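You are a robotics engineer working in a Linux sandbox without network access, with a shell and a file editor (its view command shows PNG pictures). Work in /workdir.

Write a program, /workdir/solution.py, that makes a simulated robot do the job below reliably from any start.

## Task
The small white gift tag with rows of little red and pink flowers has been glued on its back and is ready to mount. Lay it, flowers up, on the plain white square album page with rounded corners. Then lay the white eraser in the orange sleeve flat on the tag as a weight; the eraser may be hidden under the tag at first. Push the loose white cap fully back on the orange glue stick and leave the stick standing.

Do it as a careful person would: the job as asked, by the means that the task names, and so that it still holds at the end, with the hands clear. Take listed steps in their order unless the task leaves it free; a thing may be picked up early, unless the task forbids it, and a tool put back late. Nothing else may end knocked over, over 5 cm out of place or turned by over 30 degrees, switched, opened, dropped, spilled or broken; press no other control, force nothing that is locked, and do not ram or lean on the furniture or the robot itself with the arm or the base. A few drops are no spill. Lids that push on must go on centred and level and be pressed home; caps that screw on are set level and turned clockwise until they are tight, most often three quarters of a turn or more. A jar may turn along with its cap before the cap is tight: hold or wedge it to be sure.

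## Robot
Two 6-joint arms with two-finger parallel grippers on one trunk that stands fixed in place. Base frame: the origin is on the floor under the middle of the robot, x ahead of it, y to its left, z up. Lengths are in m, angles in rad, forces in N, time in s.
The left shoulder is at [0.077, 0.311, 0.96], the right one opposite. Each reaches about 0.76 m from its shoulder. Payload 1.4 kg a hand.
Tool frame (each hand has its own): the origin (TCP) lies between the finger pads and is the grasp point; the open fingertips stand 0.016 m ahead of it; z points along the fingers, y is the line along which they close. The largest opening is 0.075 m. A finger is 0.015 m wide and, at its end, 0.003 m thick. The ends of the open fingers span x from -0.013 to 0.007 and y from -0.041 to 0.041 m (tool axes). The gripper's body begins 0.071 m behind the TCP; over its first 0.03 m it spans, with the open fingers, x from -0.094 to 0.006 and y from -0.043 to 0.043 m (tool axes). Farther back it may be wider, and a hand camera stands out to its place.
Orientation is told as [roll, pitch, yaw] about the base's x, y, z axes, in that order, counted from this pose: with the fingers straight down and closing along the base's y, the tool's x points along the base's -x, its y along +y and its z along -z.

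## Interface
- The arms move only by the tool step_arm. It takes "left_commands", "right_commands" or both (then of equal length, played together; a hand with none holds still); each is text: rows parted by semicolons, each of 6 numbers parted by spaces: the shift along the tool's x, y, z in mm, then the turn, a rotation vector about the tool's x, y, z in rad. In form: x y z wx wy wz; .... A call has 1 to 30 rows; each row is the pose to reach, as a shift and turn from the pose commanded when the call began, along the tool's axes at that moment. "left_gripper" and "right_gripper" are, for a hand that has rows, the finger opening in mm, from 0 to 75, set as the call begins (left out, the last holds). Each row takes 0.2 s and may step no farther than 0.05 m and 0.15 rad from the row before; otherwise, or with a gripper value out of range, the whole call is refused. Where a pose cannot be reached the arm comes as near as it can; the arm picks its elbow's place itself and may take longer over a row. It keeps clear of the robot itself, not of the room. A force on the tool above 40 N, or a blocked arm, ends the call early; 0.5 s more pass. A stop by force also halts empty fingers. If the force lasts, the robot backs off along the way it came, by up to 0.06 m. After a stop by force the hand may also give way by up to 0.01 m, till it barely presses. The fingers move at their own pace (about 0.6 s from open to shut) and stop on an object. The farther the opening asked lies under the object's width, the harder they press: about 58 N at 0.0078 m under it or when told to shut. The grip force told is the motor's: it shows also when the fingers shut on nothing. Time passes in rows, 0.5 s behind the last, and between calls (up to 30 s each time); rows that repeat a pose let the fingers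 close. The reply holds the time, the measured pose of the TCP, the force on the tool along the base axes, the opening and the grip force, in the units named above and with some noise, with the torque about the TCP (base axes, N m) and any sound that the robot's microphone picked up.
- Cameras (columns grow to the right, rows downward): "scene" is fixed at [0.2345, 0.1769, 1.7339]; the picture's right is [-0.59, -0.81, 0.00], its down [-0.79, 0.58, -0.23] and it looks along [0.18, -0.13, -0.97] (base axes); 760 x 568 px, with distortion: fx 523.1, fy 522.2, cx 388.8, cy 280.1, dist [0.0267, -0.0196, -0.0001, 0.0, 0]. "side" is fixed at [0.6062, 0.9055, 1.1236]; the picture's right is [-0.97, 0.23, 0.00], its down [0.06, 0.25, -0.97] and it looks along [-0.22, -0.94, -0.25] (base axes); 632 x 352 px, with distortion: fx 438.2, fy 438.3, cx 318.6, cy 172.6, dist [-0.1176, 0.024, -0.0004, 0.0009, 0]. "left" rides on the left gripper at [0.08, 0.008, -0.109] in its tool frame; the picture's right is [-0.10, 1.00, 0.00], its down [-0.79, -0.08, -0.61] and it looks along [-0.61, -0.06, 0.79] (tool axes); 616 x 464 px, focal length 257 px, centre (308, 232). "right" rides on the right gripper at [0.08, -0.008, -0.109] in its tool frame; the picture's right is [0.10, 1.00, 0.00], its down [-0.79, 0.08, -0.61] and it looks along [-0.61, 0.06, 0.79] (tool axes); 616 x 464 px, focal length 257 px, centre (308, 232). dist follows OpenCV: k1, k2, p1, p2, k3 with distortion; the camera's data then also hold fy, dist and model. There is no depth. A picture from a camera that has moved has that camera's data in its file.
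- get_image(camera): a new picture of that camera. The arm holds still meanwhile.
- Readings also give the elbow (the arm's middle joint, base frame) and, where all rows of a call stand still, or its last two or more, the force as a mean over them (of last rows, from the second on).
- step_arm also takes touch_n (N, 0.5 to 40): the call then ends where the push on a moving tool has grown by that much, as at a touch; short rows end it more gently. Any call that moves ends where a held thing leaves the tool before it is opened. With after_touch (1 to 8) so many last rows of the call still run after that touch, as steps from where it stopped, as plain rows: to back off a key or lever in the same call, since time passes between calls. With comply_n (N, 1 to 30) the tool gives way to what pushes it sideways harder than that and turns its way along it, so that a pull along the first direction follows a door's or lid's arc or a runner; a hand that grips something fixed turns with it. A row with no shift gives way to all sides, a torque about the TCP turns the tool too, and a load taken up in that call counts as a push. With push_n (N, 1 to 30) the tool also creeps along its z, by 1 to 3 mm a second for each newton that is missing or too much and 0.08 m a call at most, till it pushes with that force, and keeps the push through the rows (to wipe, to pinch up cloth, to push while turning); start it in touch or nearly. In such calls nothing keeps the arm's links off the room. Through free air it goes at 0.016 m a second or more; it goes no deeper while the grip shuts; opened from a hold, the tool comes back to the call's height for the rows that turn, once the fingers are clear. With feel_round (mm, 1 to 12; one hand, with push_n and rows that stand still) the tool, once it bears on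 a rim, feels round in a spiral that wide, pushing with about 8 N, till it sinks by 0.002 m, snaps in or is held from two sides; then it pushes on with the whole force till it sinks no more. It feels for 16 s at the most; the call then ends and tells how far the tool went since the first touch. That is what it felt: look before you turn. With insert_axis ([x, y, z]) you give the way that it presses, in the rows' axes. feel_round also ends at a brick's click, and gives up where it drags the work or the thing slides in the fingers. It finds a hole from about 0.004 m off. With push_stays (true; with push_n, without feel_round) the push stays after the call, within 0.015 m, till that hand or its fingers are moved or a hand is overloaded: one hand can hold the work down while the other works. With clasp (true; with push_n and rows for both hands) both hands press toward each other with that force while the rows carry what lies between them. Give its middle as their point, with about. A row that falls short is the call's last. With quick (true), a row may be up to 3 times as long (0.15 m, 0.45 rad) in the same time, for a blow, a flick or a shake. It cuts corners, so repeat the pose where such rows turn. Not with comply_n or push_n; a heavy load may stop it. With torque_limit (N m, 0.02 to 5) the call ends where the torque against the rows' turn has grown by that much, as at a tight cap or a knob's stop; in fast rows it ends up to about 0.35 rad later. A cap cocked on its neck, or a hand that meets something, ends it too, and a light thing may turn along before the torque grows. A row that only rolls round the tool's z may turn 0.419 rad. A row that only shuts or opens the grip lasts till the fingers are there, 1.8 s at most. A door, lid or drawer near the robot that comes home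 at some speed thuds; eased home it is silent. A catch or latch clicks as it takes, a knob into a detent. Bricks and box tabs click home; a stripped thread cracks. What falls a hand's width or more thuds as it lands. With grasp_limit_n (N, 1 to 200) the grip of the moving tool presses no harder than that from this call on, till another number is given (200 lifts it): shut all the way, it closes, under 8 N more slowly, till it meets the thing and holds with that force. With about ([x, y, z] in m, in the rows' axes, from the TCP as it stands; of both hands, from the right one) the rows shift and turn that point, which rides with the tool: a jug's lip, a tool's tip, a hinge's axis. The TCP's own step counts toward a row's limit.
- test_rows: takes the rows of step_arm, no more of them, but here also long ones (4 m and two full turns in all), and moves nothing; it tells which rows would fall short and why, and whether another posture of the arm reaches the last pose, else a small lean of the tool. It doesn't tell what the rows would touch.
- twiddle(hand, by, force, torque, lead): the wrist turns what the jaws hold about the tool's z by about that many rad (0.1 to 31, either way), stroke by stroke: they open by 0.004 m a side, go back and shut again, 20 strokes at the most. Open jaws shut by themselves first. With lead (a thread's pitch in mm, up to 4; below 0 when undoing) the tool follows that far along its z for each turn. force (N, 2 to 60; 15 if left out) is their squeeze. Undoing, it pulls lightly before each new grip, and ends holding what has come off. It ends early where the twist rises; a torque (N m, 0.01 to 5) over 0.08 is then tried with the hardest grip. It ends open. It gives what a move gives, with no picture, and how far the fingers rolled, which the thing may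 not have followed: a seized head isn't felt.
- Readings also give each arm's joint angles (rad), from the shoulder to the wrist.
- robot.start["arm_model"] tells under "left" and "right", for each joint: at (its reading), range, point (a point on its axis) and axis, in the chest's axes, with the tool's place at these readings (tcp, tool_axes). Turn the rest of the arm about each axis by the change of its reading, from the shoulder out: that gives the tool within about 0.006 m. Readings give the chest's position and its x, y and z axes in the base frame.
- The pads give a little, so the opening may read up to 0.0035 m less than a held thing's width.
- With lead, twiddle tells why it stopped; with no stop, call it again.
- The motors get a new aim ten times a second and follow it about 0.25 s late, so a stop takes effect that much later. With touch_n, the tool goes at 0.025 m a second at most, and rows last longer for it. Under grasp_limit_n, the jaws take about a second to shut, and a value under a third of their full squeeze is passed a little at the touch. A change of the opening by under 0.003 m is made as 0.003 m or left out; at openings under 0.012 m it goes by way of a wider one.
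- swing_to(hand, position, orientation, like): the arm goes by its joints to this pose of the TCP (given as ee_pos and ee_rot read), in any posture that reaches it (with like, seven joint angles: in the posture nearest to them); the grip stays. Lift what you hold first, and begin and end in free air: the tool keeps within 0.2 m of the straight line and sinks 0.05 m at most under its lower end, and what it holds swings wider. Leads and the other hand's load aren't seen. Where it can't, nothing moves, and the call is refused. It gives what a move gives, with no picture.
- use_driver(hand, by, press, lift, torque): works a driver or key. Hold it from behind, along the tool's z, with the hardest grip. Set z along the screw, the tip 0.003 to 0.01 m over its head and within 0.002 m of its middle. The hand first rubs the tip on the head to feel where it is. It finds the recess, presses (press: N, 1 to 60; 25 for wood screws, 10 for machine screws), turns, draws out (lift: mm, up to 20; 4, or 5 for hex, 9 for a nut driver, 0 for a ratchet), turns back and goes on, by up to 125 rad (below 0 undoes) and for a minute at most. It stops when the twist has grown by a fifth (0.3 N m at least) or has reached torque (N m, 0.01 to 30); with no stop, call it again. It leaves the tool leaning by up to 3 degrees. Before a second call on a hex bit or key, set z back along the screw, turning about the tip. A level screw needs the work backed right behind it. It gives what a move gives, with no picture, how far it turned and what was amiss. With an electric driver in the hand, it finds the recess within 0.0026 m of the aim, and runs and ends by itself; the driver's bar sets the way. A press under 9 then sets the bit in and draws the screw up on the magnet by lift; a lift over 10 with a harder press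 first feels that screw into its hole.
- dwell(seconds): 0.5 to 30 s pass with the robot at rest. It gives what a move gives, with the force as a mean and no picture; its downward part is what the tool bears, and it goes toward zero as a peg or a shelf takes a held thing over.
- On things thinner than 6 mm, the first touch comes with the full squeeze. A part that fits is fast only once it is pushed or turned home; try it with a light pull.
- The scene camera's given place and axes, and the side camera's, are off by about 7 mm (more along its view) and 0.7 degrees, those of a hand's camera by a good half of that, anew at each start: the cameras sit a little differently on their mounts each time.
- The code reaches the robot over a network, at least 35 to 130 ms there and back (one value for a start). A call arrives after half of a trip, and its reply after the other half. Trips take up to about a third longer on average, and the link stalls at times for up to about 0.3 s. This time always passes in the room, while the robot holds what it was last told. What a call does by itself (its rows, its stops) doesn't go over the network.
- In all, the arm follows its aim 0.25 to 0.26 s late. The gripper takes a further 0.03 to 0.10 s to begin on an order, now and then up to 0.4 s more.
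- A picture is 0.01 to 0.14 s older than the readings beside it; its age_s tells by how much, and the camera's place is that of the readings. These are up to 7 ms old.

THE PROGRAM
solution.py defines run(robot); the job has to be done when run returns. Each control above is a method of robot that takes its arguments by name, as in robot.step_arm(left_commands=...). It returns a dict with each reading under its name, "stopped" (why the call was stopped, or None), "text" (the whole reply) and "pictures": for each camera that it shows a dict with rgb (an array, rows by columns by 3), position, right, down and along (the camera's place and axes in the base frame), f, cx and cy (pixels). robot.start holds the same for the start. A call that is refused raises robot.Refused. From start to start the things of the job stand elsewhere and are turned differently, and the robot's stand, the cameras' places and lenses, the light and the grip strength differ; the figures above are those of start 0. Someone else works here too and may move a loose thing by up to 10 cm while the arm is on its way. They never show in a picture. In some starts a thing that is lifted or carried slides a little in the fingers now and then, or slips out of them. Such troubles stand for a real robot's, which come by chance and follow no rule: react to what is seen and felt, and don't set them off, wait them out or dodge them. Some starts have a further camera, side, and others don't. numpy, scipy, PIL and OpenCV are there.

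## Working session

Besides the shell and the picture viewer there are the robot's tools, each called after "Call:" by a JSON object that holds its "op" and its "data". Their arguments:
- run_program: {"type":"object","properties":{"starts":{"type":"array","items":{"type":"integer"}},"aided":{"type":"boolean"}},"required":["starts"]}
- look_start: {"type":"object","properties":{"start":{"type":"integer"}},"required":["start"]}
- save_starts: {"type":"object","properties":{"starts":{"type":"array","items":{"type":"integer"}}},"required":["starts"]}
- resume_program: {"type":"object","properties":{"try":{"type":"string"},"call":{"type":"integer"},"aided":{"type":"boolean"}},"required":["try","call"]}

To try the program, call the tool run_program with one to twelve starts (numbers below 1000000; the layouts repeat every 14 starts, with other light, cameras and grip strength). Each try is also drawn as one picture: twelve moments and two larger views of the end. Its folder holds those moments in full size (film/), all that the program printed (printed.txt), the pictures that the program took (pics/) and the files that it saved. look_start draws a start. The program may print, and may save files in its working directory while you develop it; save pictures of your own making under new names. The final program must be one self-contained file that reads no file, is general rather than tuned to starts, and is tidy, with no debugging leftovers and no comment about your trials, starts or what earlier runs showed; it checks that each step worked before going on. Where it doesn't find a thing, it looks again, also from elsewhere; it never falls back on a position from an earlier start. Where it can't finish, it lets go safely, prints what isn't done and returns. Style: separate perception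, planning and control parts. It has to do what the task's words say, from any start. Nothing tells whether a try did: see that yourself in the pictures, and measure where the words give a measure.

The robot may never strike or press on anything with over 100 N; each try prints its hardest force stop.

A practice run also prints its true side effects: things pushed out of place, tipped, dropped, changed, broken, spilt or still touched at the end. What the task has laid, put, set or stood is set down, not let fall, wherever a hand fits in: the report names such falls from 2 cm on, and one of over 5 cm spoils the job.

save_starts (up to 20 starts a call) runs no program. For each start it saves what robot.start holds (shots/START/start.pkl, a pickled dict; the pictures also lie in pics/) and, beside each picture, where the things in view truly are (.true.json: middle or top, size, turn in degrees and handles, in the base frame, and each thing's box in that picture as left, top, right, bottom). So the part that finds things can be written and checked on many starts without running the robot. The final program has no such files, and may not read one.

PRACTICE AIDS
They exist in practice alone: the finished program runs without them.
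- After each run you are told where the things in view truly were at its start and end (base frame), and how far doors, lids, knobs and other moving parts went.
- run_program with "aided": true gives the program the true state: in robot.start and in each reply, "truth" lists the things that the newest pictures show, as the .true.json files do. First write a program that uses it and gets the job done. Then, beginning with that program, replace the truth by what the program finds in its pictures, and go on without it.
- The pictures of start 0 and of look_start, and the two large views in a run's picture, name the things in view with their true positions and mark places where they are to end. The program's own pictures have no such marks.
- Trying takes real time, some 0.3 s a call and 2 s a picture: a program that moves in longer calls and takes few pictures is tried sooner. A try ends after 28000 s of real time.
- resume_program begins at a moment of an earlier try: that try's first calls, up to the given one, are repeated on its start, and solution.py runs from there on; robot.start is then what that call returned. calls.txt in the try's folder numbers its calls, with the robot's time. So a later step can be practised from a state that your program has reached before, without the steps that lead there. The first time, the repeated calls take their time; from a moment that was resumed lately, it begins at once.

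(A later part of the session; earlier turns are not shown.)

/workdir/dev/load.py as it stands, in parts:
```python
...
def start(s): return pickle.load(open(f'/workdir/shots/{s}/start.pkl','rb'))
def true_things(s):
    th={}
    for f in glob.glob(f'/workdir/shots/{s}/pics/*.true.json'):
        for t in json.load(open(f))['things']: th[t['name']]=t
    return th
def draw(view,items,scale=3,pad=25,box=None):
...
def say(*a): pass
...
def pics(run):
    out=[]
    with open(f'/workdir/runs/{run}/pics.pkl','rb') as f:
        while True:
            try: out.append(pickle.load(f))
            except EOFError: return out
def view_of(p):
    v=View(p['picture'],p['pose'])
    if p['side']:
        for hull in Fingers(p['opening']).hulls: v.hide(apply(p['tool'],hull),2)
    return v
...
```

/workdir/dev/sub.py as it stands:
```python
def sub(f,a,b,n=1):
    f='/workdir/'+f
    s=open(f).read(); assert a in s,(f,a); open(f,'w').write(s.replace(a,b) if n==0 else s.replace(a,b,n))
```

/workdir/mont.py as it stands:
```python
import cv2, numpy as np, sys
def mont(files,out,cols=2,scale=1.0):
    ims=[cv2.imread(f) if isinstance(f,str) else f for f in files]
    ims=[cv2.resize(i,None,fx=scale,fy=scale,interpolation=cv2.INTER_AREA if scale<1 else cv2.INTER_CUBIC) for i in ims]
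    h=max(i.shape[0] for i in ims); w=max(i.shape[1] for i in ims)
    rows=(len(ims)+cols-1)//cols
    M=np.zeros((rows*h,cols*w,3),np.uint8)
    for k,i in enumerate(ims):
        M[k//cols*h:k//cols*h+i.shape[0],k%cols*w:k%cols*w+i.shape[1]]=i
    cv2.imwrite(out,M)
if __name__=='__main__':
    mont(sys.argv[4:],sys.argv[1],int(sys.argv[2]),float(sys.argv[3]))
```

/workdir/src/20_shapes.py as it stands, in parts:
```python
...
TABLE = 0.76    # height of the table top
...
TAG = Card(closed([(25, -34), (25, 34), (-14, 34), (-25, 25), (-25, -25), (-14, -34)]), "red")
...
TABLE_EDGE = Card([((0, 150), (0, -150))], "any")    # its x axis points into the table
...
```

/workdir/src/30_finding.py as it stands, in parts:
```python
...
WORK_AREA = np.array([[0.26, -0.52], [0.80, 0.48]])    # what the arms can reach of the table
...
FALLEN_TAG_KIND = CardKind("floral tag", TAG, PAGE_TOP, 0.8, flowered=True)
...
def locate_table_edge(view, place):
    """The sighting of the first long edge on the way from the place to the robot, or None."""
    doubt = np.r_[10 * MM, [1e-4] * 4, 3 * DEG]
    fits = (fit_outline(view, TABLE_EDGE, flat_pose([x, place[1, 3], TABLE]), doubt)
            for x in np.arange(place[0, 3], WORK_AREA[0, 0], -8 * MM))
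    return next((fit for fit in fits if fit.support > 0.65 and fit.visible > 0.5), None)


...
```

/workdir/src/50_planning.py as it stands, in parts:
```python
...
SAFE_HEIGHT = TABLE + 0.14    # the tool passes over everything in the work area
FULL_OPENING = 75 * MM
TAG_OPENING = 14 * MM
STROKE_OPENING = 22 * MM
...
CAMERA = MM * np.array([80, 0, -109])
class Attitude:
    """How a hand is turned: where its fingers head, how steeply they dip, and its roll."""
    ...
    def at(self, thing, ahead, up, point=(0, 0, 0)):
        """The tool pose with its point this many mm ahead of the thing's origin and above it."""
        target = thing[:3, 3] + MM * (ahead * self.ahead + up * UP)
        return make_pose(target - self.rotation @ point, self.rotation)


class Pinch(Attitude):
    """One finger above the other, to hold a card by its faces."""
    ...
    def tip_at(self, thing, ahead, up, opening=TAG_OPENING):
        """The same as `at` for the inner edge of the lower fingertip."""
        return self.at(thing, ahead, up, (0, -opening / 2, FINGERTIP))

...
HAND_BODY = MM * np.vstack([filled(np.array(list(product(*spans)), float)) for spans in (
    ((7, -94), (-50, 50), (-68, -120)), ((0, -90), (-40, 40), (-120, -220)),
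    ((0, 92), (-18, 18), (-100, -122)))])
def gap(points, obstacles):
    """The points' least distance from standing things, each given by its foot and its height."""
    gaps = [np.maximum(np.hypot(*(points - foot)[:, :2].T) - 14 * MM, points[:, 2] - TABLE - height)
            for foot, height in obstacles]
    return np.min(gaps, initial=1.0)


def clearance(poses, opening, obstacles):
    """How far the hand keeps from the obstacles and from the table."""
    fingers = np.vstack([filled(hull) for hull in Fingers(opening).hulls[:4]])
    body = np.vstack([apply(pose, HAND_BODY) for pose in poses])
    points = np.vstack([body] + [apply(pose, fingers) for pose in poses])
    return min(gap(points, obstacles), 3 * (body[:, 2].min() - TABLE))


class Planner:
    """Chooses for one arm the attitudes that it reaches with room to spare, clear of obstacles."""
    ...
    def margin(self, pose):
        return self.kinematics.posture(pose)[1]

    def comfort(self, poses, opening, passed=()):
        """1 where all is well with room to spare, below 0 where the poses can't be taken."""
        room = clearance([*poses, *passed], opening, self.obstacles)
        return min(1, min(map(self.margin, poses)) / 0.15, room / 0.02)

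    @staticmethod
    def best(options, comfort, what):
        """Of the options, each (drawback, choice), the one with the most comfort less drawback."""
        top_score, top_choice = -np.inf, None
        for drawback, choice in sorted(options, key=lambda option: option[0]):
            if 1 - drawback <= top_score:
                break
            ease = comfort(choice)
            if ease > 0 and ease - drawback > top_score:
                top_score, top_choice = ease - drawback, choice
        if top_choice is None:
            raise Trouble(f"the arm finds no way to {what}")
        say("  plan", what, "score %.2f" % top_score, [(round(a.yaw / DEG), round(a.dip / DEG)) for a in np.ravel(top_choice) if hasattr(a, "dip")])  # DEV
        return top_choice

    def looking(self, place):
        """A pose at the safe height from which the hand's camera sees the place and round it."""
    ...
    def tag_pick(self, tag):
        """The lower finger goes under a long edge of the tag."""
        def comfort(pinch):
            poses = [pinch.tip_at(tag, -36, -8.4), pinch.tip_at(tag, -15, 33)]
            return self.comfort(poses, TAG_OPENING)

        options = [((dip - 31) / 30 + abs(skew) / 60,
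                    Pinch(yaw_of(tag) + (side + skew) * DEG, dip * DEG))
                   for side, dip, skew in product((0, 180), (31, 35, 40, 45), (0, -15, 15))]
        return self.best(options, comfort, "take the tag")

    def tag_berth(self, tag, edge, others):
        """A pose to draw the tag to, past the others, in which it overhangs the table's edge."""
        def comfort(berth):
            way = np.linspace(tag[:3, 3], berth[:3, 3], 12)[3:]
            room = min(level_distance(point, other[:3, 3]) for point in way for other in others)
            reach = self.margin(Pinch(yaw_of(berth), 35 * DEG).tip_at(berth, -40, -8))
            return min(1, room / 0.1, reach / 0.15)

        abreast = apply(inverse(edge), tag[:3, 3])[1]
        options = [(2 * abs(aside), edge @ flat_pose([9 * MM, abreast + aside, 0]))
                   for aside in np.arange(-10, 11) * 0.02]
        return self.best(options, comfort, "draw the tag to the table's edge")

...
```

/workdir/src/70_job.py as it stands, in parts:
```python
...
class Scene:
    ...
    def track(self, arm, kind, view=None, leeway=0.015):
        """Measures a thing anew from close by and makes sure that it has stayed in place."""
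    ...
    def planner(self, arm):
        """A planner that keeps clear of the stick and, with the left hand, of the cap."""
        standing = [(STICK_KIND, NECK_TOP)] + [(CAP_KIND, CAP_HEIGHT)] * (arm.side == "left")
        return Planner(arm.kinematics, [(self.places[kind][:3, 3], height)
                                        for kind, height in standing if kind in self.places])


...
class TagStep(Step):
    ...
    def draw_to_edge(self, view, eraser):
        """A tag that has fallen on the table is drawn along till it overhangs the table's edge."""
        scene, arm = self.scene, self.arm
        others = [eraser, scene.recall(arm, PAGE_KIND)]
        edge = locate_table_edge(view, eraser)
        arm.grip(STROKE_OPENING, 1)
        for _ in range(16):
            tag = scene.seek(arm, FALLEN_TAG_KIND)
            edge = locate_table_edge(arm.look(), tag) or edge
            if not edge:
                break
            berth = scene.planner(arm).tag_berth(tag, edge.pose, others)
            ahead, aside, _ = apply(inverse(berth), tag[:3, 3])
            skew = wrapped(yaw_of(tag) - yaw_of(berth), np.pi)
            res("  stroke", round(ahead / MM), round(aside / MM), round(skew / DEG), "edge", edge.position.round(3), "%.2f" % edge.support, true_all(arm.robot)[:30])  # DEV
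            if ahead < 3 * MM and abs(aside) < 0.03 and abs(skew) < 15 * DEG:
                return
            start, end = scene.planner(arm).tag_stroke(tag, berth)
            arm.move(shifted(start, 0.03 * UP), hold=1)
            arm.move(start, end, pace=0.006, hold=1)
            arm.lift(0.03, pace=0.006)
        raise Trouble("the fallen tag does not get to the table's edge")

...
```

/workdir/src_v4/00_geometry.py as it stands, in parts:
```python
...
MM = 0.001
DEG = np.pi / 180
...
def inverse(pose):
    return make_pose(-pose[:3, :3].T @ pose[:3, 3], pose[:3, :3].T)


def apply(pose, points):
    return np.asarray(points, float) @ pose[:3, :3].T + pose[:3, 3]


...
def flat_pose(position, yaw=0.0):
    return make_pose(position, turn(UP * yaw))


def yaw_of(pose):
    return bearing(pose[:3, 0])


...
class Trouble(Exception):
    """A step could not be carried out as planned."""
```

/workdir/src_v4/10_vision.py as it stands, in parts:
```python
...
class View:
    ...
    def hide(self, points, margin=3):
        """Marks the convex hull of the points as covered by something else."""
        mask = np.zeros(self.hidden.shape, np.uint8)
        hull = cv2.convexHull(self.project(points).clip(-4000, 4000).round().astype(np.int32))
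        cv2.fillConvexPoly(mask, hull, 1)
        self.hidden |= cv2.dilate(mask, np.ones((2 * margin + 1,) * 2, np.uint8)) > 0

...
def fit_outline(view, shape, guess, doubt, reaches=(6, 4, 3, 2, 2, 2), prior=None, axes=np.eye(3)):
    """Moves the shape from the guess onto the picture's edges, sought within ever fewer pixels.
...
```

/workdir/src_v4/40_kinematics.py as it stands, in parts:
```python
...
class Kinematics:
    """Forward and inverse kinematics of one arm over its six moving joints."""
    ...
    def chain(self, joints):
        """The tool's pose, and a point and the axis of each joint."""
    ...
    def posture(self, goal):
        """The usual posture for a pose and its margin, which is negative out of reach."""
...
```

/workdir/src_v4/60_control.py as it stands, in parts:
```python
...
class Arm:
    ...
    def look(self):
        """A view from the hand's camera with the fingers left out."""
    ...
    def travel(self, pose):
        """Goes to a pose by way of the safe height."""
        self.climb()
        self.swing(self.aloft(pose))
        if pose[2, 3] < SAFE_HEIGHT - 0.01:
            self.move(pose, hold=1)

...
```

```bash
cd /workdir; grep -n "PIC\|RES" runs/053_start0/dev.txt | sed -n 1,60p | cut -c1-150; echo; grep -n -A28 "stroke -1 0 1 edge \[0.32 0.12 0.76\] 0.83" runs/053_start9/dev.txt | head -60 | cut -c1-220
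```

```text
3:    PIC 0 scene
11:    PIC 1 left
19:    PIC 2 left
25:    PIC 3 left
36:    PIC 4 left
42:    PIC 5 left
43:RES INJECT drop tag[540,139,760]-92/0 page[501,-4,760]-84/0 eraser[551,260,766]-90/0 stick[564,-86,803]30/0 cap[490,-150,777]-90/0
44:    PIC 6 scene
48:    PIC 7 left
55:    PIC 8 left
69:    PIC 9 left
72:    PIC 10 left
73:RES TROUBLE the tag does not lie on the page tag[540,139,760]-92/0 page[501,-4,760]-84/0 eraser[551,260,766]-90/0 stick[564,-86,803]30/0 cap[490,-1
78:    PIC 11 left
81:    PIC 12 left
84:    PIC 13 scene
93:    PIC 14 scene
97:    PIC 15 left
100:    PIC 16 left
102:RES   stroke 110 0 -1 edge [0.42 0.26 0.76] 1.00 tag[540,139,760]-92/0 page[501
110:    PIC 17 left
113:    PIC 18 left
115:RES   stroke 88 0 -1 edge [0.42 0.26 0.76] 1.00 tag[519,141,760]-92/0 page[501
123:    PIC 19 left
126:    PIC 20 left
128:RES   stroke 58 0 0 edge [0.42 0.26 0.76] 1.00 tag[489,142,760]-91/0 page[501
136:    PIC 21 left
139:    PIC 22 left
141:RES   stroke 37 0 0 edge [0.41 0.14 0.76] 1.00 tag[457,141,760]-90/0 page[501
149:    PIC 23 left
152:    PIC 24 left
154:RES   stroke 16 0 1 edge [0.4  0.14 0.76] 0.88 tag[432,139,760]-90/0 page[501
162:    PIC 25 left
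165:    PIC 26 left
167:RES   stroke 7 0 0 edge [0.4  0.14 0.76] 0.65 tag[419,138,760]-90/0 page[501
176:    PIC 27 left
181:    PIC 28 scene
185:    PIC 29 left
190:    PIC 30 left
195:    PIC 31 left
200:    PIC 32 left
205:    PIC 33 left
210:    PIC 34 left
215:    PIC 35 left
220:    PIC 36 left
225:    PIC 37 left
228:RES TROUBLE the floral tag is not to be seen tag[260,142,0]-157/180 page[501,-4,760]-84/0 eraser[551,260,766]-90/0 stick[564,-86,803]30/0 cap[490,
233:    PIC 38 left
236:    PIC 39 left
239:    PIC 40 scene
248:    PIC 41 scene
252:    PIC 42 left
257:    PIC 43 left
262:    PIC 44 left
267:    PIC 45 left
272:    PIC 46 left
277:    PIC 47 left
282:    PIC 48 left
287:    PIC 49 left
292:    PIC 50 left

165:RES   stroke -1 0 1 edge [0.32 0.12 0.76] 0.83 tag[327,128,760]-90/0 page[499
166-    l t 124.9 p [292.9 147.5 899.4] lag [-1.3 -1.6  0.6] lead [ 5. -5.  3. -1. -5. -6.] F [ 3.9 -0.2  0.8] w 21.1 g 0.0  
167-    l t 125.6 p [292.6 147.1 899.4] lag [-1.  -1.2  0.6] lead [ 4. -6.  4. -4. -5. -6.] F [ 2.9 -1.5 -0.3] w 21.1 g 0.2  
168-    PIC 27 left
169-    fits floral tag [(0.95, 1.0, 1), (0.95, 1.0, 1), (0.95, 1.0, 1)]
170-    level miss -0.3 [0.06 0.03] errors [-0.   0.3  0.4 -1.9 -1.1 -0.5 -7.5 -0.1  1.1]
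171-    l t 126.7 p [291.8 147.1 899. ] lag [-0.4 -1.   0.7] lead [ 1. -7.  5. -5. -5. -3.] F [ 0.1  0.1 -0.4] w 13.9 g 0.0  
172-  plan take the tag score 0.70 [(-1, 40)]
173-    l t 127.9 p [274.5 120.6 902.5] lag [-0.4  2.3 -2.5] lead [ 0.  5. 10. -9.  5. -4.] F [1.  1.1 3. ] w 13.9 g 0.1  
174-    l t 128.7 p [274.5 120.7 902.4] lag [-0.4  2.2 -2.4] lead [ 1.  5. 10. -8.  6. -4.] F [0.9 1.1 1.2] w 13.9 g 0.1  
175-    l t 131.3 p [272.8 123.2 799.8] lag [ 0.2  3.  -8.2] lead [ -3.  43.   8. -47.   4. -11.] F [-1.1  2.1  3.5] w 13.9 g 0.1  
176-    PIC 28 left
177-    fits floral tag [(0.93, 0.79, 1), (0.93, 0.79, 1), (0.73, 0.79, 1)]
178-    level miss -0.3 [ 0.2  -0.11] errors [-0.   0.3  0.3 -1.8 -1.  -0.6 -7.6 -0.2  0.6]
179-  track floral tag [-1.75 -0.42  0.   -0.03  0.08  0.34]
180-  plan take the tag score 0.70 [(0, 40)]
181-    l t 132.8 p [273.7 123.1 794. ] lag [  5.4  -2.2 -28.4] lead [ -18.  155.  -15. -159.   -9.  -16.] F [-2.7  0.5  1.7] w 13.9 g 0.1  
182-    l t 134.6 p [274.9 120.6 795.8] lag [  4.3   0.3 -30.2] lead [ -17.  161.   -8. -164.   -8.  -19.] F [-1.4  0.8  2.6] w 13.9 g 0.0  
183-    l t 136.4 p [274.4 122.  795. ] lag [  4.8  -1.  -29.4] lead [ -18.  158.  -11. -163.  -10.  -18.] F [-1.6  0.8  1.9] w 13.9 g 0.1  
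184-    l t 138.1 p [273.6 122.8 794.5] lag [  5.5  -1.8 -29. ] lead [ -20.  156.   -7. -175.  -11.  -22.] F [-1.4  1.   3.4] w 13.9 g 0.0  
185-    l t 139.9 p [274.  122.  795.8] lag [  4.9  -0.3 -30.4] lead [ -20.  163.  -13. -159.  -11.  -16.] F [-0.4  1.4  2.6] w 13.9 g 0.1  
186-    l t 141.6 p [275.2 120.4 796.5] lag [  4.    0.5 -30.9] lead [ -17.  163.   -8. -163.   -9.  -16.] F [-0.7  0.1  2.9] w 13.9 g 0.0  
187-RES TROUBLE the left hand does not get to its place tag[327,128,760]-90/0 page[499,16,760]67/0 eraser[450,260,766]-90/0 stick[445,-126,803]-148/0 cap[390,-150,777]-90/0
188-    l t 143.2 p [271.6 121.  843.2] lag [  4.8  -3.6 -23.9] lead [ -12.  121.   15. -160.   -1.  -10.] F [ 1.3  0.  -4.4] w 13.9 g 0.0  
189-    l t 144.8 p [271.6 121.4 843. ] lag [  4.8  -4.  -23.7] lead [ -11.  120.   16. -163.   -1.  -12.] F [ 0.   0.5 -0.1] w 75.0 g 0.2  
190-    l t 146.3 p [268.4 122.2 927.6] lag [  3.9  -2.7 -24.4] lead [ -11.   65.   61. -153.   -2.   -9.] F [ 0.9 -0.6 -3.4] w 75.0 g 0.0  
191-    l t 147.8 p [462.3  22.9 903.3] lag [ 0.2 -0.8 -3.3] lead [-2.  7.  1. -5. -9.  2.] F [-8.8  5.8 -2.1] w 75.0 g 0.0  
192-    l t 148.6 p [462.6  22.6 903.5] lag [-0.1 -0.5 -3.5] lead [-2.  7.  1. -4. -9.  1.] F [-5.3  2.5 -0.5] w 75.0 g 0.1  
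193-    PIC 29 left
--
261:RES   stroke -1 0 1 edge [0.32 0.12 0.76] 0.83 tag[327,128,760]-90/0 page[499
262-    l t 192.3 p [290.4 144.7 900. ] lag [0.3 1.4 0. ] lead [-3. -3.  3. -1.  3.  2.] F [ 5.3 -1.9  0.9] w 22.8 g 0.0  
263-    l t 193.0 p [290.5 144.9 899.9] lag [0.2 1.2 0.1] lead [-2. -3.  3. -1.  4.  3.] F [ 2.5 -1.   0.9] w 22.8 g 0.2  
264-    PIC 41 left
265-    fits floral tag [(0.95, 1.0, 1), (0.95, 1.0, 1), (0.95, 1.0, 1)]
266-    level miss -0.3 [-0.12  0.06] errors [-0.  -0.   0.3 -1.6 -1.2 -0.5 -7.1  0.1 -0.3]
267-    l t 194.1 p [291.2 145.8 899.5] lag [-0.6  0.1  0.2] lead [ 1. -4.  3. -0.  1.  1.] F [-1.  -0.1 -0.1] w 13.4 g 0.0  
268-  plan take the tag score 0.70 [(-1, 40)]
269-    l t 195.3 p [274.7 121.1 902.2] lag [-0.5  2.9 -2.1] lead [ 2.  3. 12. -9.  9. -5.] F [-0.4  0.6  3.4] w 13.4 g 0.0  
270-    l t 196.1 p [274.6 121.5 901.9] lag [-0.4  2.5 -1.8] lead [ 2.  4. 11. -9. 10. -4.] F [-0.4 -0.5  2. ] w 13.4 g 0.1  
271-    l t 198.6 p [272.5 125.3 798.8] lag [ 0.4  1.6 -7.2] lead [ -1.  41.   2. -39.   5.  -7.] F [-0.2 -0.5  2.7] w 13.4 g 0.1  
272-    PIC 42 left
273-    fits floral tag [(0.92, 0.79, 1), (0.92, 0.79, 1), (0.72, 0.79, 1)]
274-    level miss 0.7 [ 0.17 -0.23] errors [-0.  -0.   0.3 -1.5 -1.  -0.6 -7.1  0.1 -0.1]
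275-  track floral tag [-1.84 -1.19 -0.   -0.09  0.08  0.24]
276-  plan take the tag score 0.70 [(0, 40)]
277-    l t 200.0 p [273.8 125.  795.9] lag [  5.3  -3.5 -30.4] lead [ -17.  166.  -20. -162.  -11.  -16.] F [-1.7  0.5  2.5] w 13.4 g 0.0  
278-    l t 201.7 p [273.8 123.9 796.1] lag [  5.3  -2.4 -30.6] lead [ -17.  168.  -14. -173.   -8.  -19.] F [-1.4  1.2  1.6] w 13.4 g 0.0  
279-    l t 203.5 p [274.9 122.4 797.2] lag [  4.2  -1.  -31.6] lead [ -16.  170.  -13. -166.   -8.  -16.] F [-0.8 -0.1  2.2] w 13.4 g 0.0  
280-    l t 205.2 p [275.  123.7 796.2] lag [  4.1  -2.2 -30.6] lead [ -13.  166.  -13. -167.   -6.  -11.] F [-0.6 -1.3 -1.4] w 13.4 g 0.0  
281-    l t 207.0 p [275.2 122.1 795.8] lag [  4.   -0.6 -30. ] lead [ -14.  163.  -12. -159.   -4.  -13.] F [-0.7  0.2  2.3] w 13.4 g 0.0  
282-    l t 208.8 p [275.6 122.  797.2] lag [  3.7  -0.4 -31.3] lead [ -13.  170.  -14. -160.   -4.  -11.] F [-2.8  1.   3.8] w 13.4 g 0.1  
283-RES TROUBLE the left hand does not get to its place tag[327,128,760]-90/0 page[499,16,760]67/0 eraser[450,260,766]-90/0 stick[445,-126,803]-148/0 cap[390,-150,777]-90/0
284-    l t 210.3 p [272.6 123.7 845.5] lag [  4.3  -4.5 -25.6] lead [  -7.  131.   15. -168.    1.   -9.] F [ 0.3  0.5 -3. ] w 13.4 g 0.0  
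285-    l t 211.5 p [272.9 122.3 846.7] lag [  4.   -3.1 -26.8] lead [  -8.  134.   20. -173.    3.   -8.] F [ 1.4 -0.5 -2.2] w 74.5 g 0.1  
286-    l t 213.0 p [269.9 124.5 929.1] lag [  3.7  -4.  -25.8] lead [  -6.   79.   57. -154.    4.    1.] F [ 0.2  0.  -3. ] w 74.5 g 0.1  
287-    l t 214.6 p [461.4  22.9 903.5] lag [ 1.  -0.8 -3.5] lead [ -2.  16. -14.   7.  -7.  -0.] F [-7.4  5.1 -1.6] w 74.5 g 0.2  
288-    l t 215.3 p [461.7  23.3 903.6] lag [ 0.7 -1.2 -3.6] lead [ -1.  16. -14.   6.  -6.   1.] F [-4.8  3.5 -1.4] w 74.5 g 0.0  
289-    PIC 43 left
--
```

```bash
cd /workdir/dev; cat > edge.py <<'E'
from load import *
run=sys.argv[1]; P=pics(run); ims=[]
for k in map(int,sys.argv[2:]):
    p=P[k]; v=view_of(p); t=p['truth'].get('floral tag'); 
    place=flat_pose(t['centre']) if t else None
    e=locate_table_edge(v,place)
    doubt=np.r_[10*MM,[1e-4]*4,3*DEG]
    fits=[fit_outline(v,TABLE_EDGE,flat_pose([x,place[1,3],TABLE]),doubt) for x in np.arange(place[0,3]+.01,WORK_AREA[0,0],-8*MM)]
    print(k,t['centre'],[(round(f.position[0]*1e3),round(f.support,2),round(f.quality,2),round(f.visible,2)) for f in fits if f.support>.4])
    ims.append(draw(v,[(TABLE_EDGE,e.pose)] if e else [],1,box=[0,0,616,464]))
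mont(ims,'../v/a.png',2,1)
E
python3 edge.py 053_start0 20 22 24 26
```

```text
20 [0.489, 0.142, 0.76] [(418, np.float64(0.77), np.float64(0.62), np.float64(0.48)), (412, np.float64(1.0), np.float64(0.92), np.float64(0.44)), (402, np.float64(0.95), np.float64(0.82), np.float64(0.37)), (371, np.float64(0.62), np.float64(0.53), np.float64(0.21)), (372, np.float64(0.67), np.float64(0.55), np.float64(0.15))]
22 [0.457, 0.141, 0.76] [(418, np.float64(0.51), np.float64(0.42), np.float64(0.72)), (408, np.float64(1.0), np.float64(0.83), np.float64(0.65)), (379, np.float64(0.91), np.float64(0.81), np.float64(0.45)), (349, np.float64(0.71), np.float64(0.57), np.float64(0.24))]
24 [0.432, 0.139, 0.76] [(417, np.float64(0.5), np.float64(0.43), np.float64(0.92)), (404, np.float64(0.88), np.float64(0.69), np.float64(0.83)), (388, np.float64(0.95), np.float64(0.76), np.float64(0.74)), (388, np.float64(0.95), np.float64(0.78), np.float64(0.73)), (358, np.float64(0.85), np.float64(0.72), np.float64(0.54)), (329, np.float64(0.57), np.float64(0.46), np.float64(0.35)), (299, np.float64(0.88), np.float64(0.52), np.float64(0.08))]
26 [0.419, 0.138, 0.76] [(417, np.float64(0.63), np.float64(0.49), np.float64(1.0)), (400, np.float64(0.66), np.float64(0.51), np.float64(0.94)), (370, np.float64(0.95), np.float64(0.8), np.float64(0.76)), (340, np.float64(0.84), np.float64(0.72), np.float64(0.58)), (309, np.float64(0.62), np.float64(0.53), np.float64(0.39)), (279, np.float64(1.0), np.float64(0.81), np.float64(0.21)), (267, np.float64(0.67), np.float64(0.46), np.float64(0.03))]
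```

View /workdir/v/a.png

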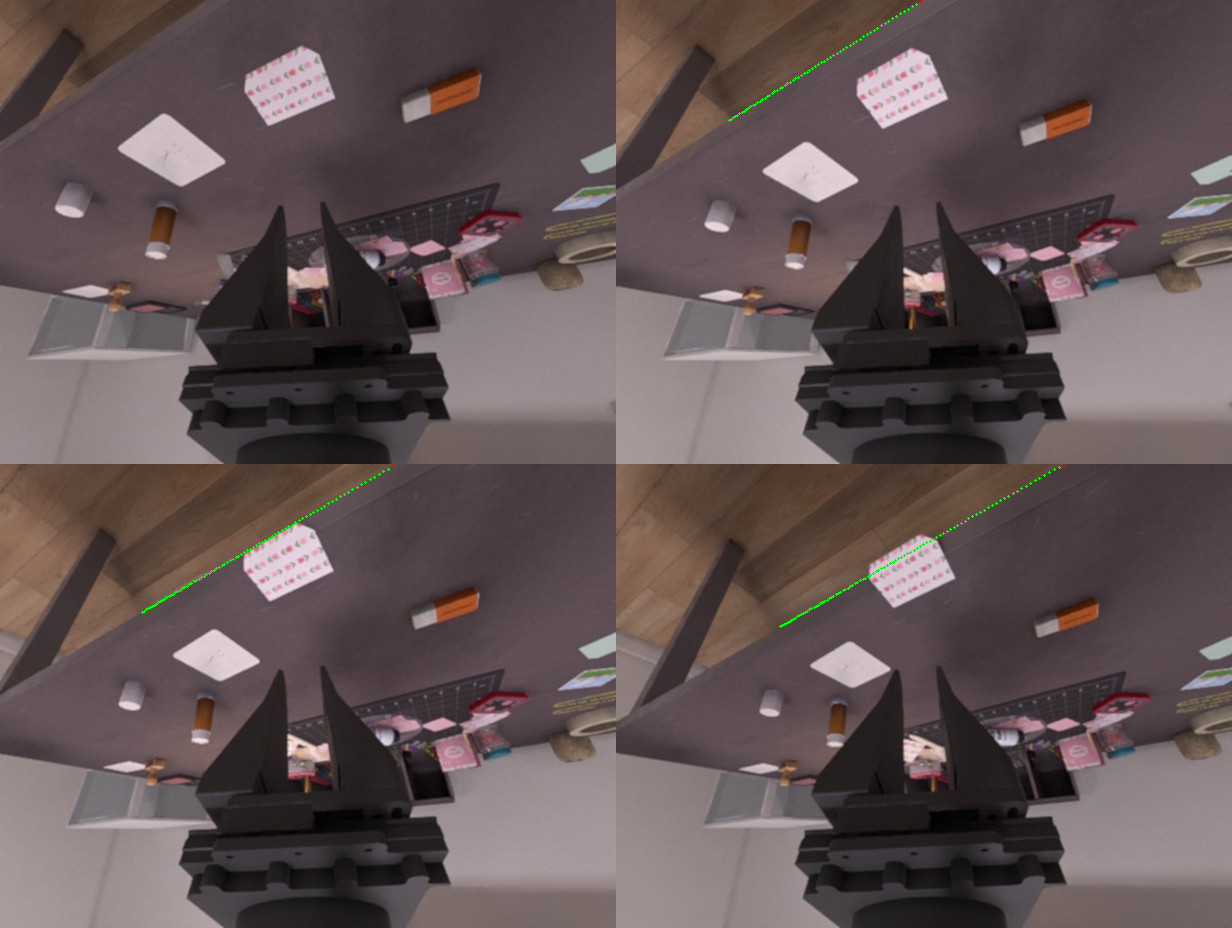

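```bash
cd /workdir/dev; cat > /tmp/w.py <<'E'
import sys; sys.path.insert(0,'/workdir/dev')
from load import *
P=pics('053_start9'); K=Kinematics(start(9),'left')
print(K.low,K.high)
for k in (28,42):
    j=P[k]['joints']; t,pts,ax=K.chain(j); print(j,'\n',pts*1e3,t[:3,3]*1e3, K.margin(j)); print(apply(t,HAND_BODY).min(0)*1e3,apply(t,HAND_BODY).max(0)*1e3, apply(t,CAMERA)*1e3)
for y in (-.05,0,.05,.12,.2,.3):
  for dip in (31,40,45,50,55):
    p=Pinch(0,dip*DEG).tip_at(flat_pose([.329,y,.76]),-40,-8); j,m=K.posture(p); print(y,dip,round(m,2),(K.chain(j)[1][3:5]*1e3).round().tolist(),j)
for s in range(14): print(s,true_things(s)['floral tag']['centre'],end=' ')
E
python3 /tmp/w.py; ls ../runs/053_start9/film
```

```text
[-2.58 -1.54  0.03 -1.54  0.03 -2.06] [3.02 2.06 3.05 1.54 3.11 2.06]
[ 1.17  0.36  2.63 -0.27  2.37 -0.58] 
 [[  60.16  299.89  919.2 ]
 [  67.89  281.5   960.1 ]
 [ 103.69  196.55 1207.45]
 [ 141.14  107.85  974.36]
 [ 166.83   46.96  922.75]
 [ 180.     80.83  884.19]] [280.6 127.  801.5] 0.4205775508581606
[ 85.78  30.26 804.39] [260.58 217.54 972.75] [196.43 205.13 872.86]
[ 1.17  0.35  2.64 -0.28  2.37 -0.59] 
 [[  60.16  299.89  919.2 ]
 [  67.9   281.5   960.1 ]
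 [ 103.52  197.02 1207.64]
 [ 140.23  110.13  973.75]
 [ 165.94   49.22  922.18]
 [ 179.1    83.06  883.59]] [279.8 129.2 801. ] 0.4101949800717293
[ 84.98  32.36 803.7 ] [259.58 219.81 972.24] [195.79 207.36 872.52]
-0.05 31 0.54 [[132.0, -72.0, 922.0], [144.0, -131.0, 864.0]] [ 1.38  0.9   1.83  0.1   2.57 -0.36]
-0.05 40 0.68 [[150.0, -75.0, 946.0], [163.0, -131.0, 885.0]] [ 1.34  0.85  1.81  0.21  2.41 -0.36]
-0.05 45 0.67 [[161.0, -76.0, 957.0], [175.0, -131.0, 895.0]] [ 1.31  0.83  1.79  0.27  2.32 -0.36]
-0.05 50 0.66 [[173.0, -77.0, 968.0], [188.0, -131.0, 905.0]] [ 1.28  0.81  1.76  0.33  2.23 -0.37]
-0.05 55 0.64 [[185.0, -79.0, 977.0], [203.0, -131.0, 913.0]] [ 1.25  0.8   1.73  0.39  2.15 -0.38]
0 31 0.54 [[131.0, -19.0, 921.0], [145.0, -80.0, 865.0]] [ 1.35  0.8   2.1  -0.1   2.56 -0.41]
0 40 0.7 [[148.0, -23.0, 945.0], [164.0, -80.0, 886.0]] [ 1.3   0.73  2.07  0.03  2.4  -0.4 ]
0 45 0.79 [[159.0, -24.0, 957.0], [176.0, -80.0, 897.0]] [ 1.27  0.71  2.05  0.1   2.31 -0.41]
0 50 0.79 [[171.0, -26.0, 967.0], [190.0, -80.0, 906.0]] [ 1.24  0.68  2.03  0.17  2.22 -0.42]
0 55 0.77 [[184.0, -27.0, 977.0], [204.0, -80.0, 914.0]] [ 1.21  0.67  1.99  0.23  2.14 -0.43]
0.05 31 0.56 [[130.0, 34.0, 920.0], [146.0, -29.0, 867.0]] [ 1.32  0.72  2.34 -0.31  2.55 -0.47]
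0.05 40 0.72 [[147.0, 30.0, 944.0], [166.0, -29.0, 888.0]] [ 1.26  0.64  2.31 -0.15  2.39 -0.46]
0.05 45 0.77 [[157.0, 28.0, 956.0], [178.0, -29.0, 898.0]] [ 1.23  0.6   2.29 -0.07  2.3  -0.47]
0.05 50 0.79 [[169.0, 26.0, 966.0], [191.0, -29.0, 908.0]] [ 1.19  0.57  2.26  0.01  2.21 -0.48]
0.05 55 0.83 [[182.0, 24.0, 976.0], [206.0, -29.0, 916.0]] [ 1.15  0.55  2.23  0.08  2.12 -0.5 ]
0.12 31 0.41 [[125.0, 109.0, 917.0], [148.0, 43.0, 870.0]] [ 1.24  0.66  2.64 -0.66  2.52 -0.59]
0.12 40 0.44 [[142.0, 105.0, 941.0], [168.0, 43.0, 891.0]] [ 1.17  0.54  2.62 -0.44  2.35 -0.58]
0.12 45 0.46 [[153.0, 102.0, 954.0], [181.0, 43.0, 901.0]] [ 1.13  0.48  2.59 -0.34  2.27 -0.59]
0.12 50 0.49 [[165.0, 100.0, 965.0], [195.0, 43.0, 910.0]] [ 1.09  0.44  2.56 -0.23  2.18 -0.6 ]
0.12 55 0.53 [[178.0, 97.0, 975.0], [209.0, 44.0, 918.0]] [ 1.04  0.41  2.52 -0.13  2.09 -0.62]
0.2 31 0.1 [[115.0, 196.0, 910.0], [151.0, 129.0, 876.0]] [ 1.08  0.79  2.96 -1.27  2.43 -0.8 ]
0.2 40 0.12 [[132.0, 190.0, 936.0], [172.0, 128.0, 896.0]] [ 0.99  0.53  2.94 -0.91  2.27 -0.79]
0.2 45 0.14 [[143.0, 186.0, 949.0], [185.0, 129.0, 906.0]] [ 0.94  0.42  2.91 -0.72  2.18 -0.8 ]
0.2 50 0.18 [[156.0, 183.0, 961.0], [200.0, 129.0, 914.0]] [ 0.89  0.33  2.87 -0.55  2.09 -0.82]
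0.2 55 0.23 [[169.0, 179.0, 972.0], [214.0, 130.0, 922.0]] [ 0.83  0.28  2.82 -0.4   2.01 -0.84]
0.3 31 -0.35 [[91.0, 279.0, 877.0], [122.0, 260.0, 801.0]] [ 0.58  1.67  3.05 -1.54  2.07 -1.24]
0.3 40 -0.11 [[133.0, 266.0, 900.0], [198.0, 235.0, 857.0]] [ 0.44  1.09  3.05 -1.54  1.9  -1.28]
0.3 45 -0.08 [[151.0, 262.0, 928.0], [227.0, 230.0, 913.0]] [ 0.39  0.69  3.05 -1.5   1.85 -1.28]
0.3 50 -0.06 [[158.0, 263.0, 954.0], [233.0, 235.0, 928.0]] [ 0.36  0.38  3.05 -1.06  1.8  -1.29]
0.3 55 -0.02 [[159.0, 266.0, 968.0], [230.0, 243.0, 930.0]] [ 0.32  0.21  3.05 -0.74  1.75 -1.3 ]
0 [0.549, 0.26, 0.772] 1 [0.499, 0.26, 0.772] 2 [0.499, 0.26, 0.772] 3 [0.499, 0.26, 0.772] 4 [0.499, 0.21, 0.772] 5 [0.499, 0.21, 0.772] 6 [0.499, 0.26, 0.772] 7 [0.499, 0.21, 0.772] 8 [0.549, 0.21, 0.772] 9 [0.449, 0.26, 0.772] 10 [0.499, 0.21, 0.772] 11 [0.499, 0.21, 0.772] 12 [0.549, 0.21, 0.772] 13 [0.499, 0.21, 0.772] 00_0s.png
01_18s.png
02_40s.png
03_53s.png
04_72s.png
05_98s.png
06_125s.png
07_151s.png
08_184s.png
09_217s.png
10_251s.png
11_283s.png
```

View /workdir/runs/053_start9/film.png

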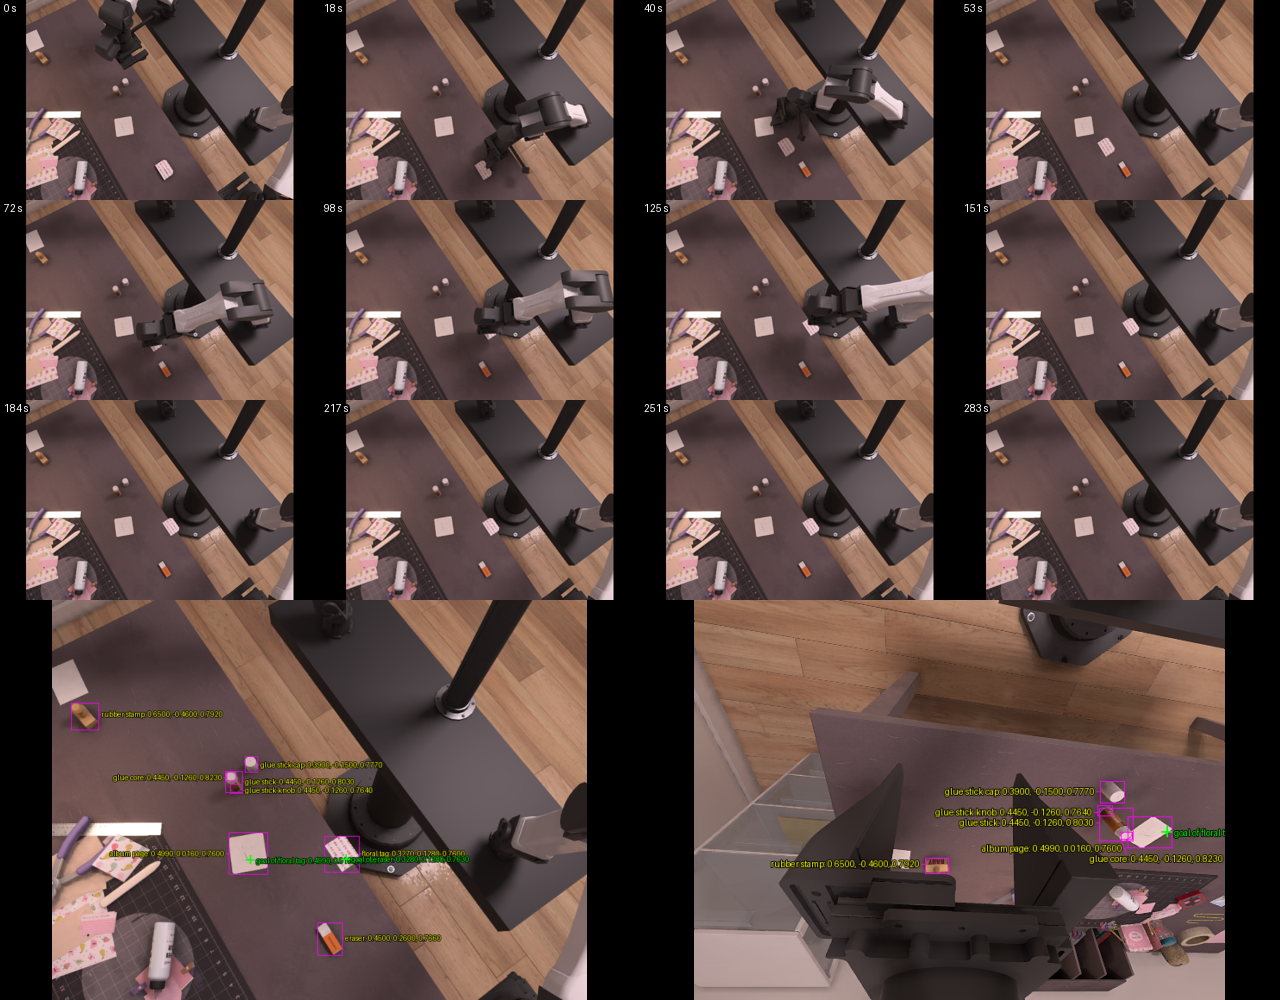

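```bash
cd /workdir; cp -r src src_v5; cat > /tmp/e.py <<'E'
import sys; sys.path.insert(0,'/workdir/dev')
from sub import sub
sub('src/50_planning.py','''FULL_OPENING = 75 * MM
''','''ROBOT_FRONT = 0.10            # a low hand's body stays ahead of this, clear of the robot's shelf
FULL_OPENING = 75 * MM
''')
sub('src/50_planning.py','''    """How far the hand keeps from the obstacles and from the table."""''','''    """How far the hand keeps from the obstacles, from the table and from the robot."""''')
sub('src/50_planning.py','''    return min(gap(points, obstacles), 3 * (body[:, 2].min() - TABLE))''','''    rearmost, _, lowest = body.min(0)
    return min(gap(points, obstacles), 3 * (lowest - TABLE), rearmost - ROBOT_FRONT)''')
sub('src/50_planning.py','''(31, 35, 40, 45), (0, -15, 15))]''','''(31, 35, 40, 45, 52), (0, -15, 15))]''')
sub('src/50_planning.py','''    def tag_berth(self, tag, edge, others):
        """A pose to draw the tag to, past the others, in which it overhangs the table's edge."""
''','''    @staticmethod
    def along_edge(edge, tag):
        """The camera looks along the table's edge from just inside, which hides its front face."""
        inside = edge @ flat_pose([30 * MM, apply(inverse(edge), tag[:3, 3])[1], 0])
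        return Attitude(yaw_of(edge) - np.pi / 2, 72 * DEG).at(inside, -10, 140)

    def tag_berth(self, tag, edge, others):
        """A pose to draw the tag to, past the others, in which it overhangs the table's edge."""
''')
sub('src/30_finding.py','''    """The sighting of the first long edge on the way from the place to the robot, or None."""
    doubt = np.r_[10 * MM, [1e-4] * 4, 3 * DEG]
    fits = (fit_outline(view, TABLE_EDGE, flat_pose([x, place[1, 3], TABLE]), doubt)
            for x in np.arange(place[0, 3], WORK_AREA[0, 0], -8 * MM))
    return next((fit for fit in fits if fit.support > 0.65 and fit.visible > 0.5), None)
''','''    """The pose of the first long edge on the way from the place to the robot."""
    doubt = np.r_[10 * MM, [1e-4] * 4, 3 * DEG]
    for x in np.arange(place[0, 3], WORK_AREA[0, 0], -5 * MM):
        fit = fit_outline(view, TABLE_EDGE, flat_pose([x, place[1, 3], TABLE]), doubt)
        if fit.support > 0.65 and fit.visible > 0.25:
            say("    edge", fit.position, fit.support, fit.visible)  # DEV
            return fit.pose
    raise Trouble("the table's edge is not to be seen")
''')
sub('src/70_job.py','''            edge = locate_table_edge(arm.look(), tag) or edge
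            if not edge:
                break
            berth = scene.planner(arm).tag_berth(tag, edge.pose, others)
''','''            if apply(inverse(edge), tag[:3, 3])[0] < 0.09:
                arm.travel(Planner.along_edge(edge, tag))
                tag, view = scene.track(arm, FALLEN_TAG_KIND, leeway=0.025), arm.look()
                view.hide(apply(tag, TAG.corners))
                edge = locate_table_edge(view, tag)
            berth = scene.planner(arm).tag_berth(tag, edge, others)
''')
sub('src/70_job.py','''"edge", edge.position.round(3), "%.2f" % edge.support,''','''"edge", (edge[:3, 3] / MM).round(), (tag[:2, 3] / MM).round(),''')
E
python3 /tmp/e.py; cd dev; cat > /tmp/w.py <<'E'
import sys; sys.path.insert(0,'/workdir/dev')
from load import *
K=Kinematics(start(9),'left')
for x in (.32,.37,.42):
  print(x,[(y,round(K.posture(Planner.along_edge(flat_pose([x,0,.76]),flat_pose([x+.03,y,.76])))[1],2)) for y in (-.1,-.05,0,.05,.12,.2,.3)])
E
python3 /tmp/w.py; cd ..; ./mk.sh dev/x13.py
```

```text
0.32 [(-0.1, np.float64(0.29)), (-0.05, np.float64(0.44)), (0, np.float64(0.55)), (0.05, np.float64(0.63)), (0.12, np.float64(0.65)), (0.2, np.float64(0.6)), (0.3, np.float64(0.42))]
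0.37 [(-0.1, np.float64(0.08)), (-0.05, np.float64(0.3)), (0, np.float64(0.43)), (0.05, np.float64(0.52)), (0.12, np.float64(0.58)), (0.2, np.float64(0.54)), (0.3, np.float64(0.43))]
0.42 [(-0.1, np.float64(-0.02)), (-0.05, np.float64(0.05)), (0, np.float64(0.26)), (0.05, np.float64(0.37)), (0.12, np.float64(0.47)), (0.2, np.float64(0.46)), (0.3, np.float64(0.38))]
```

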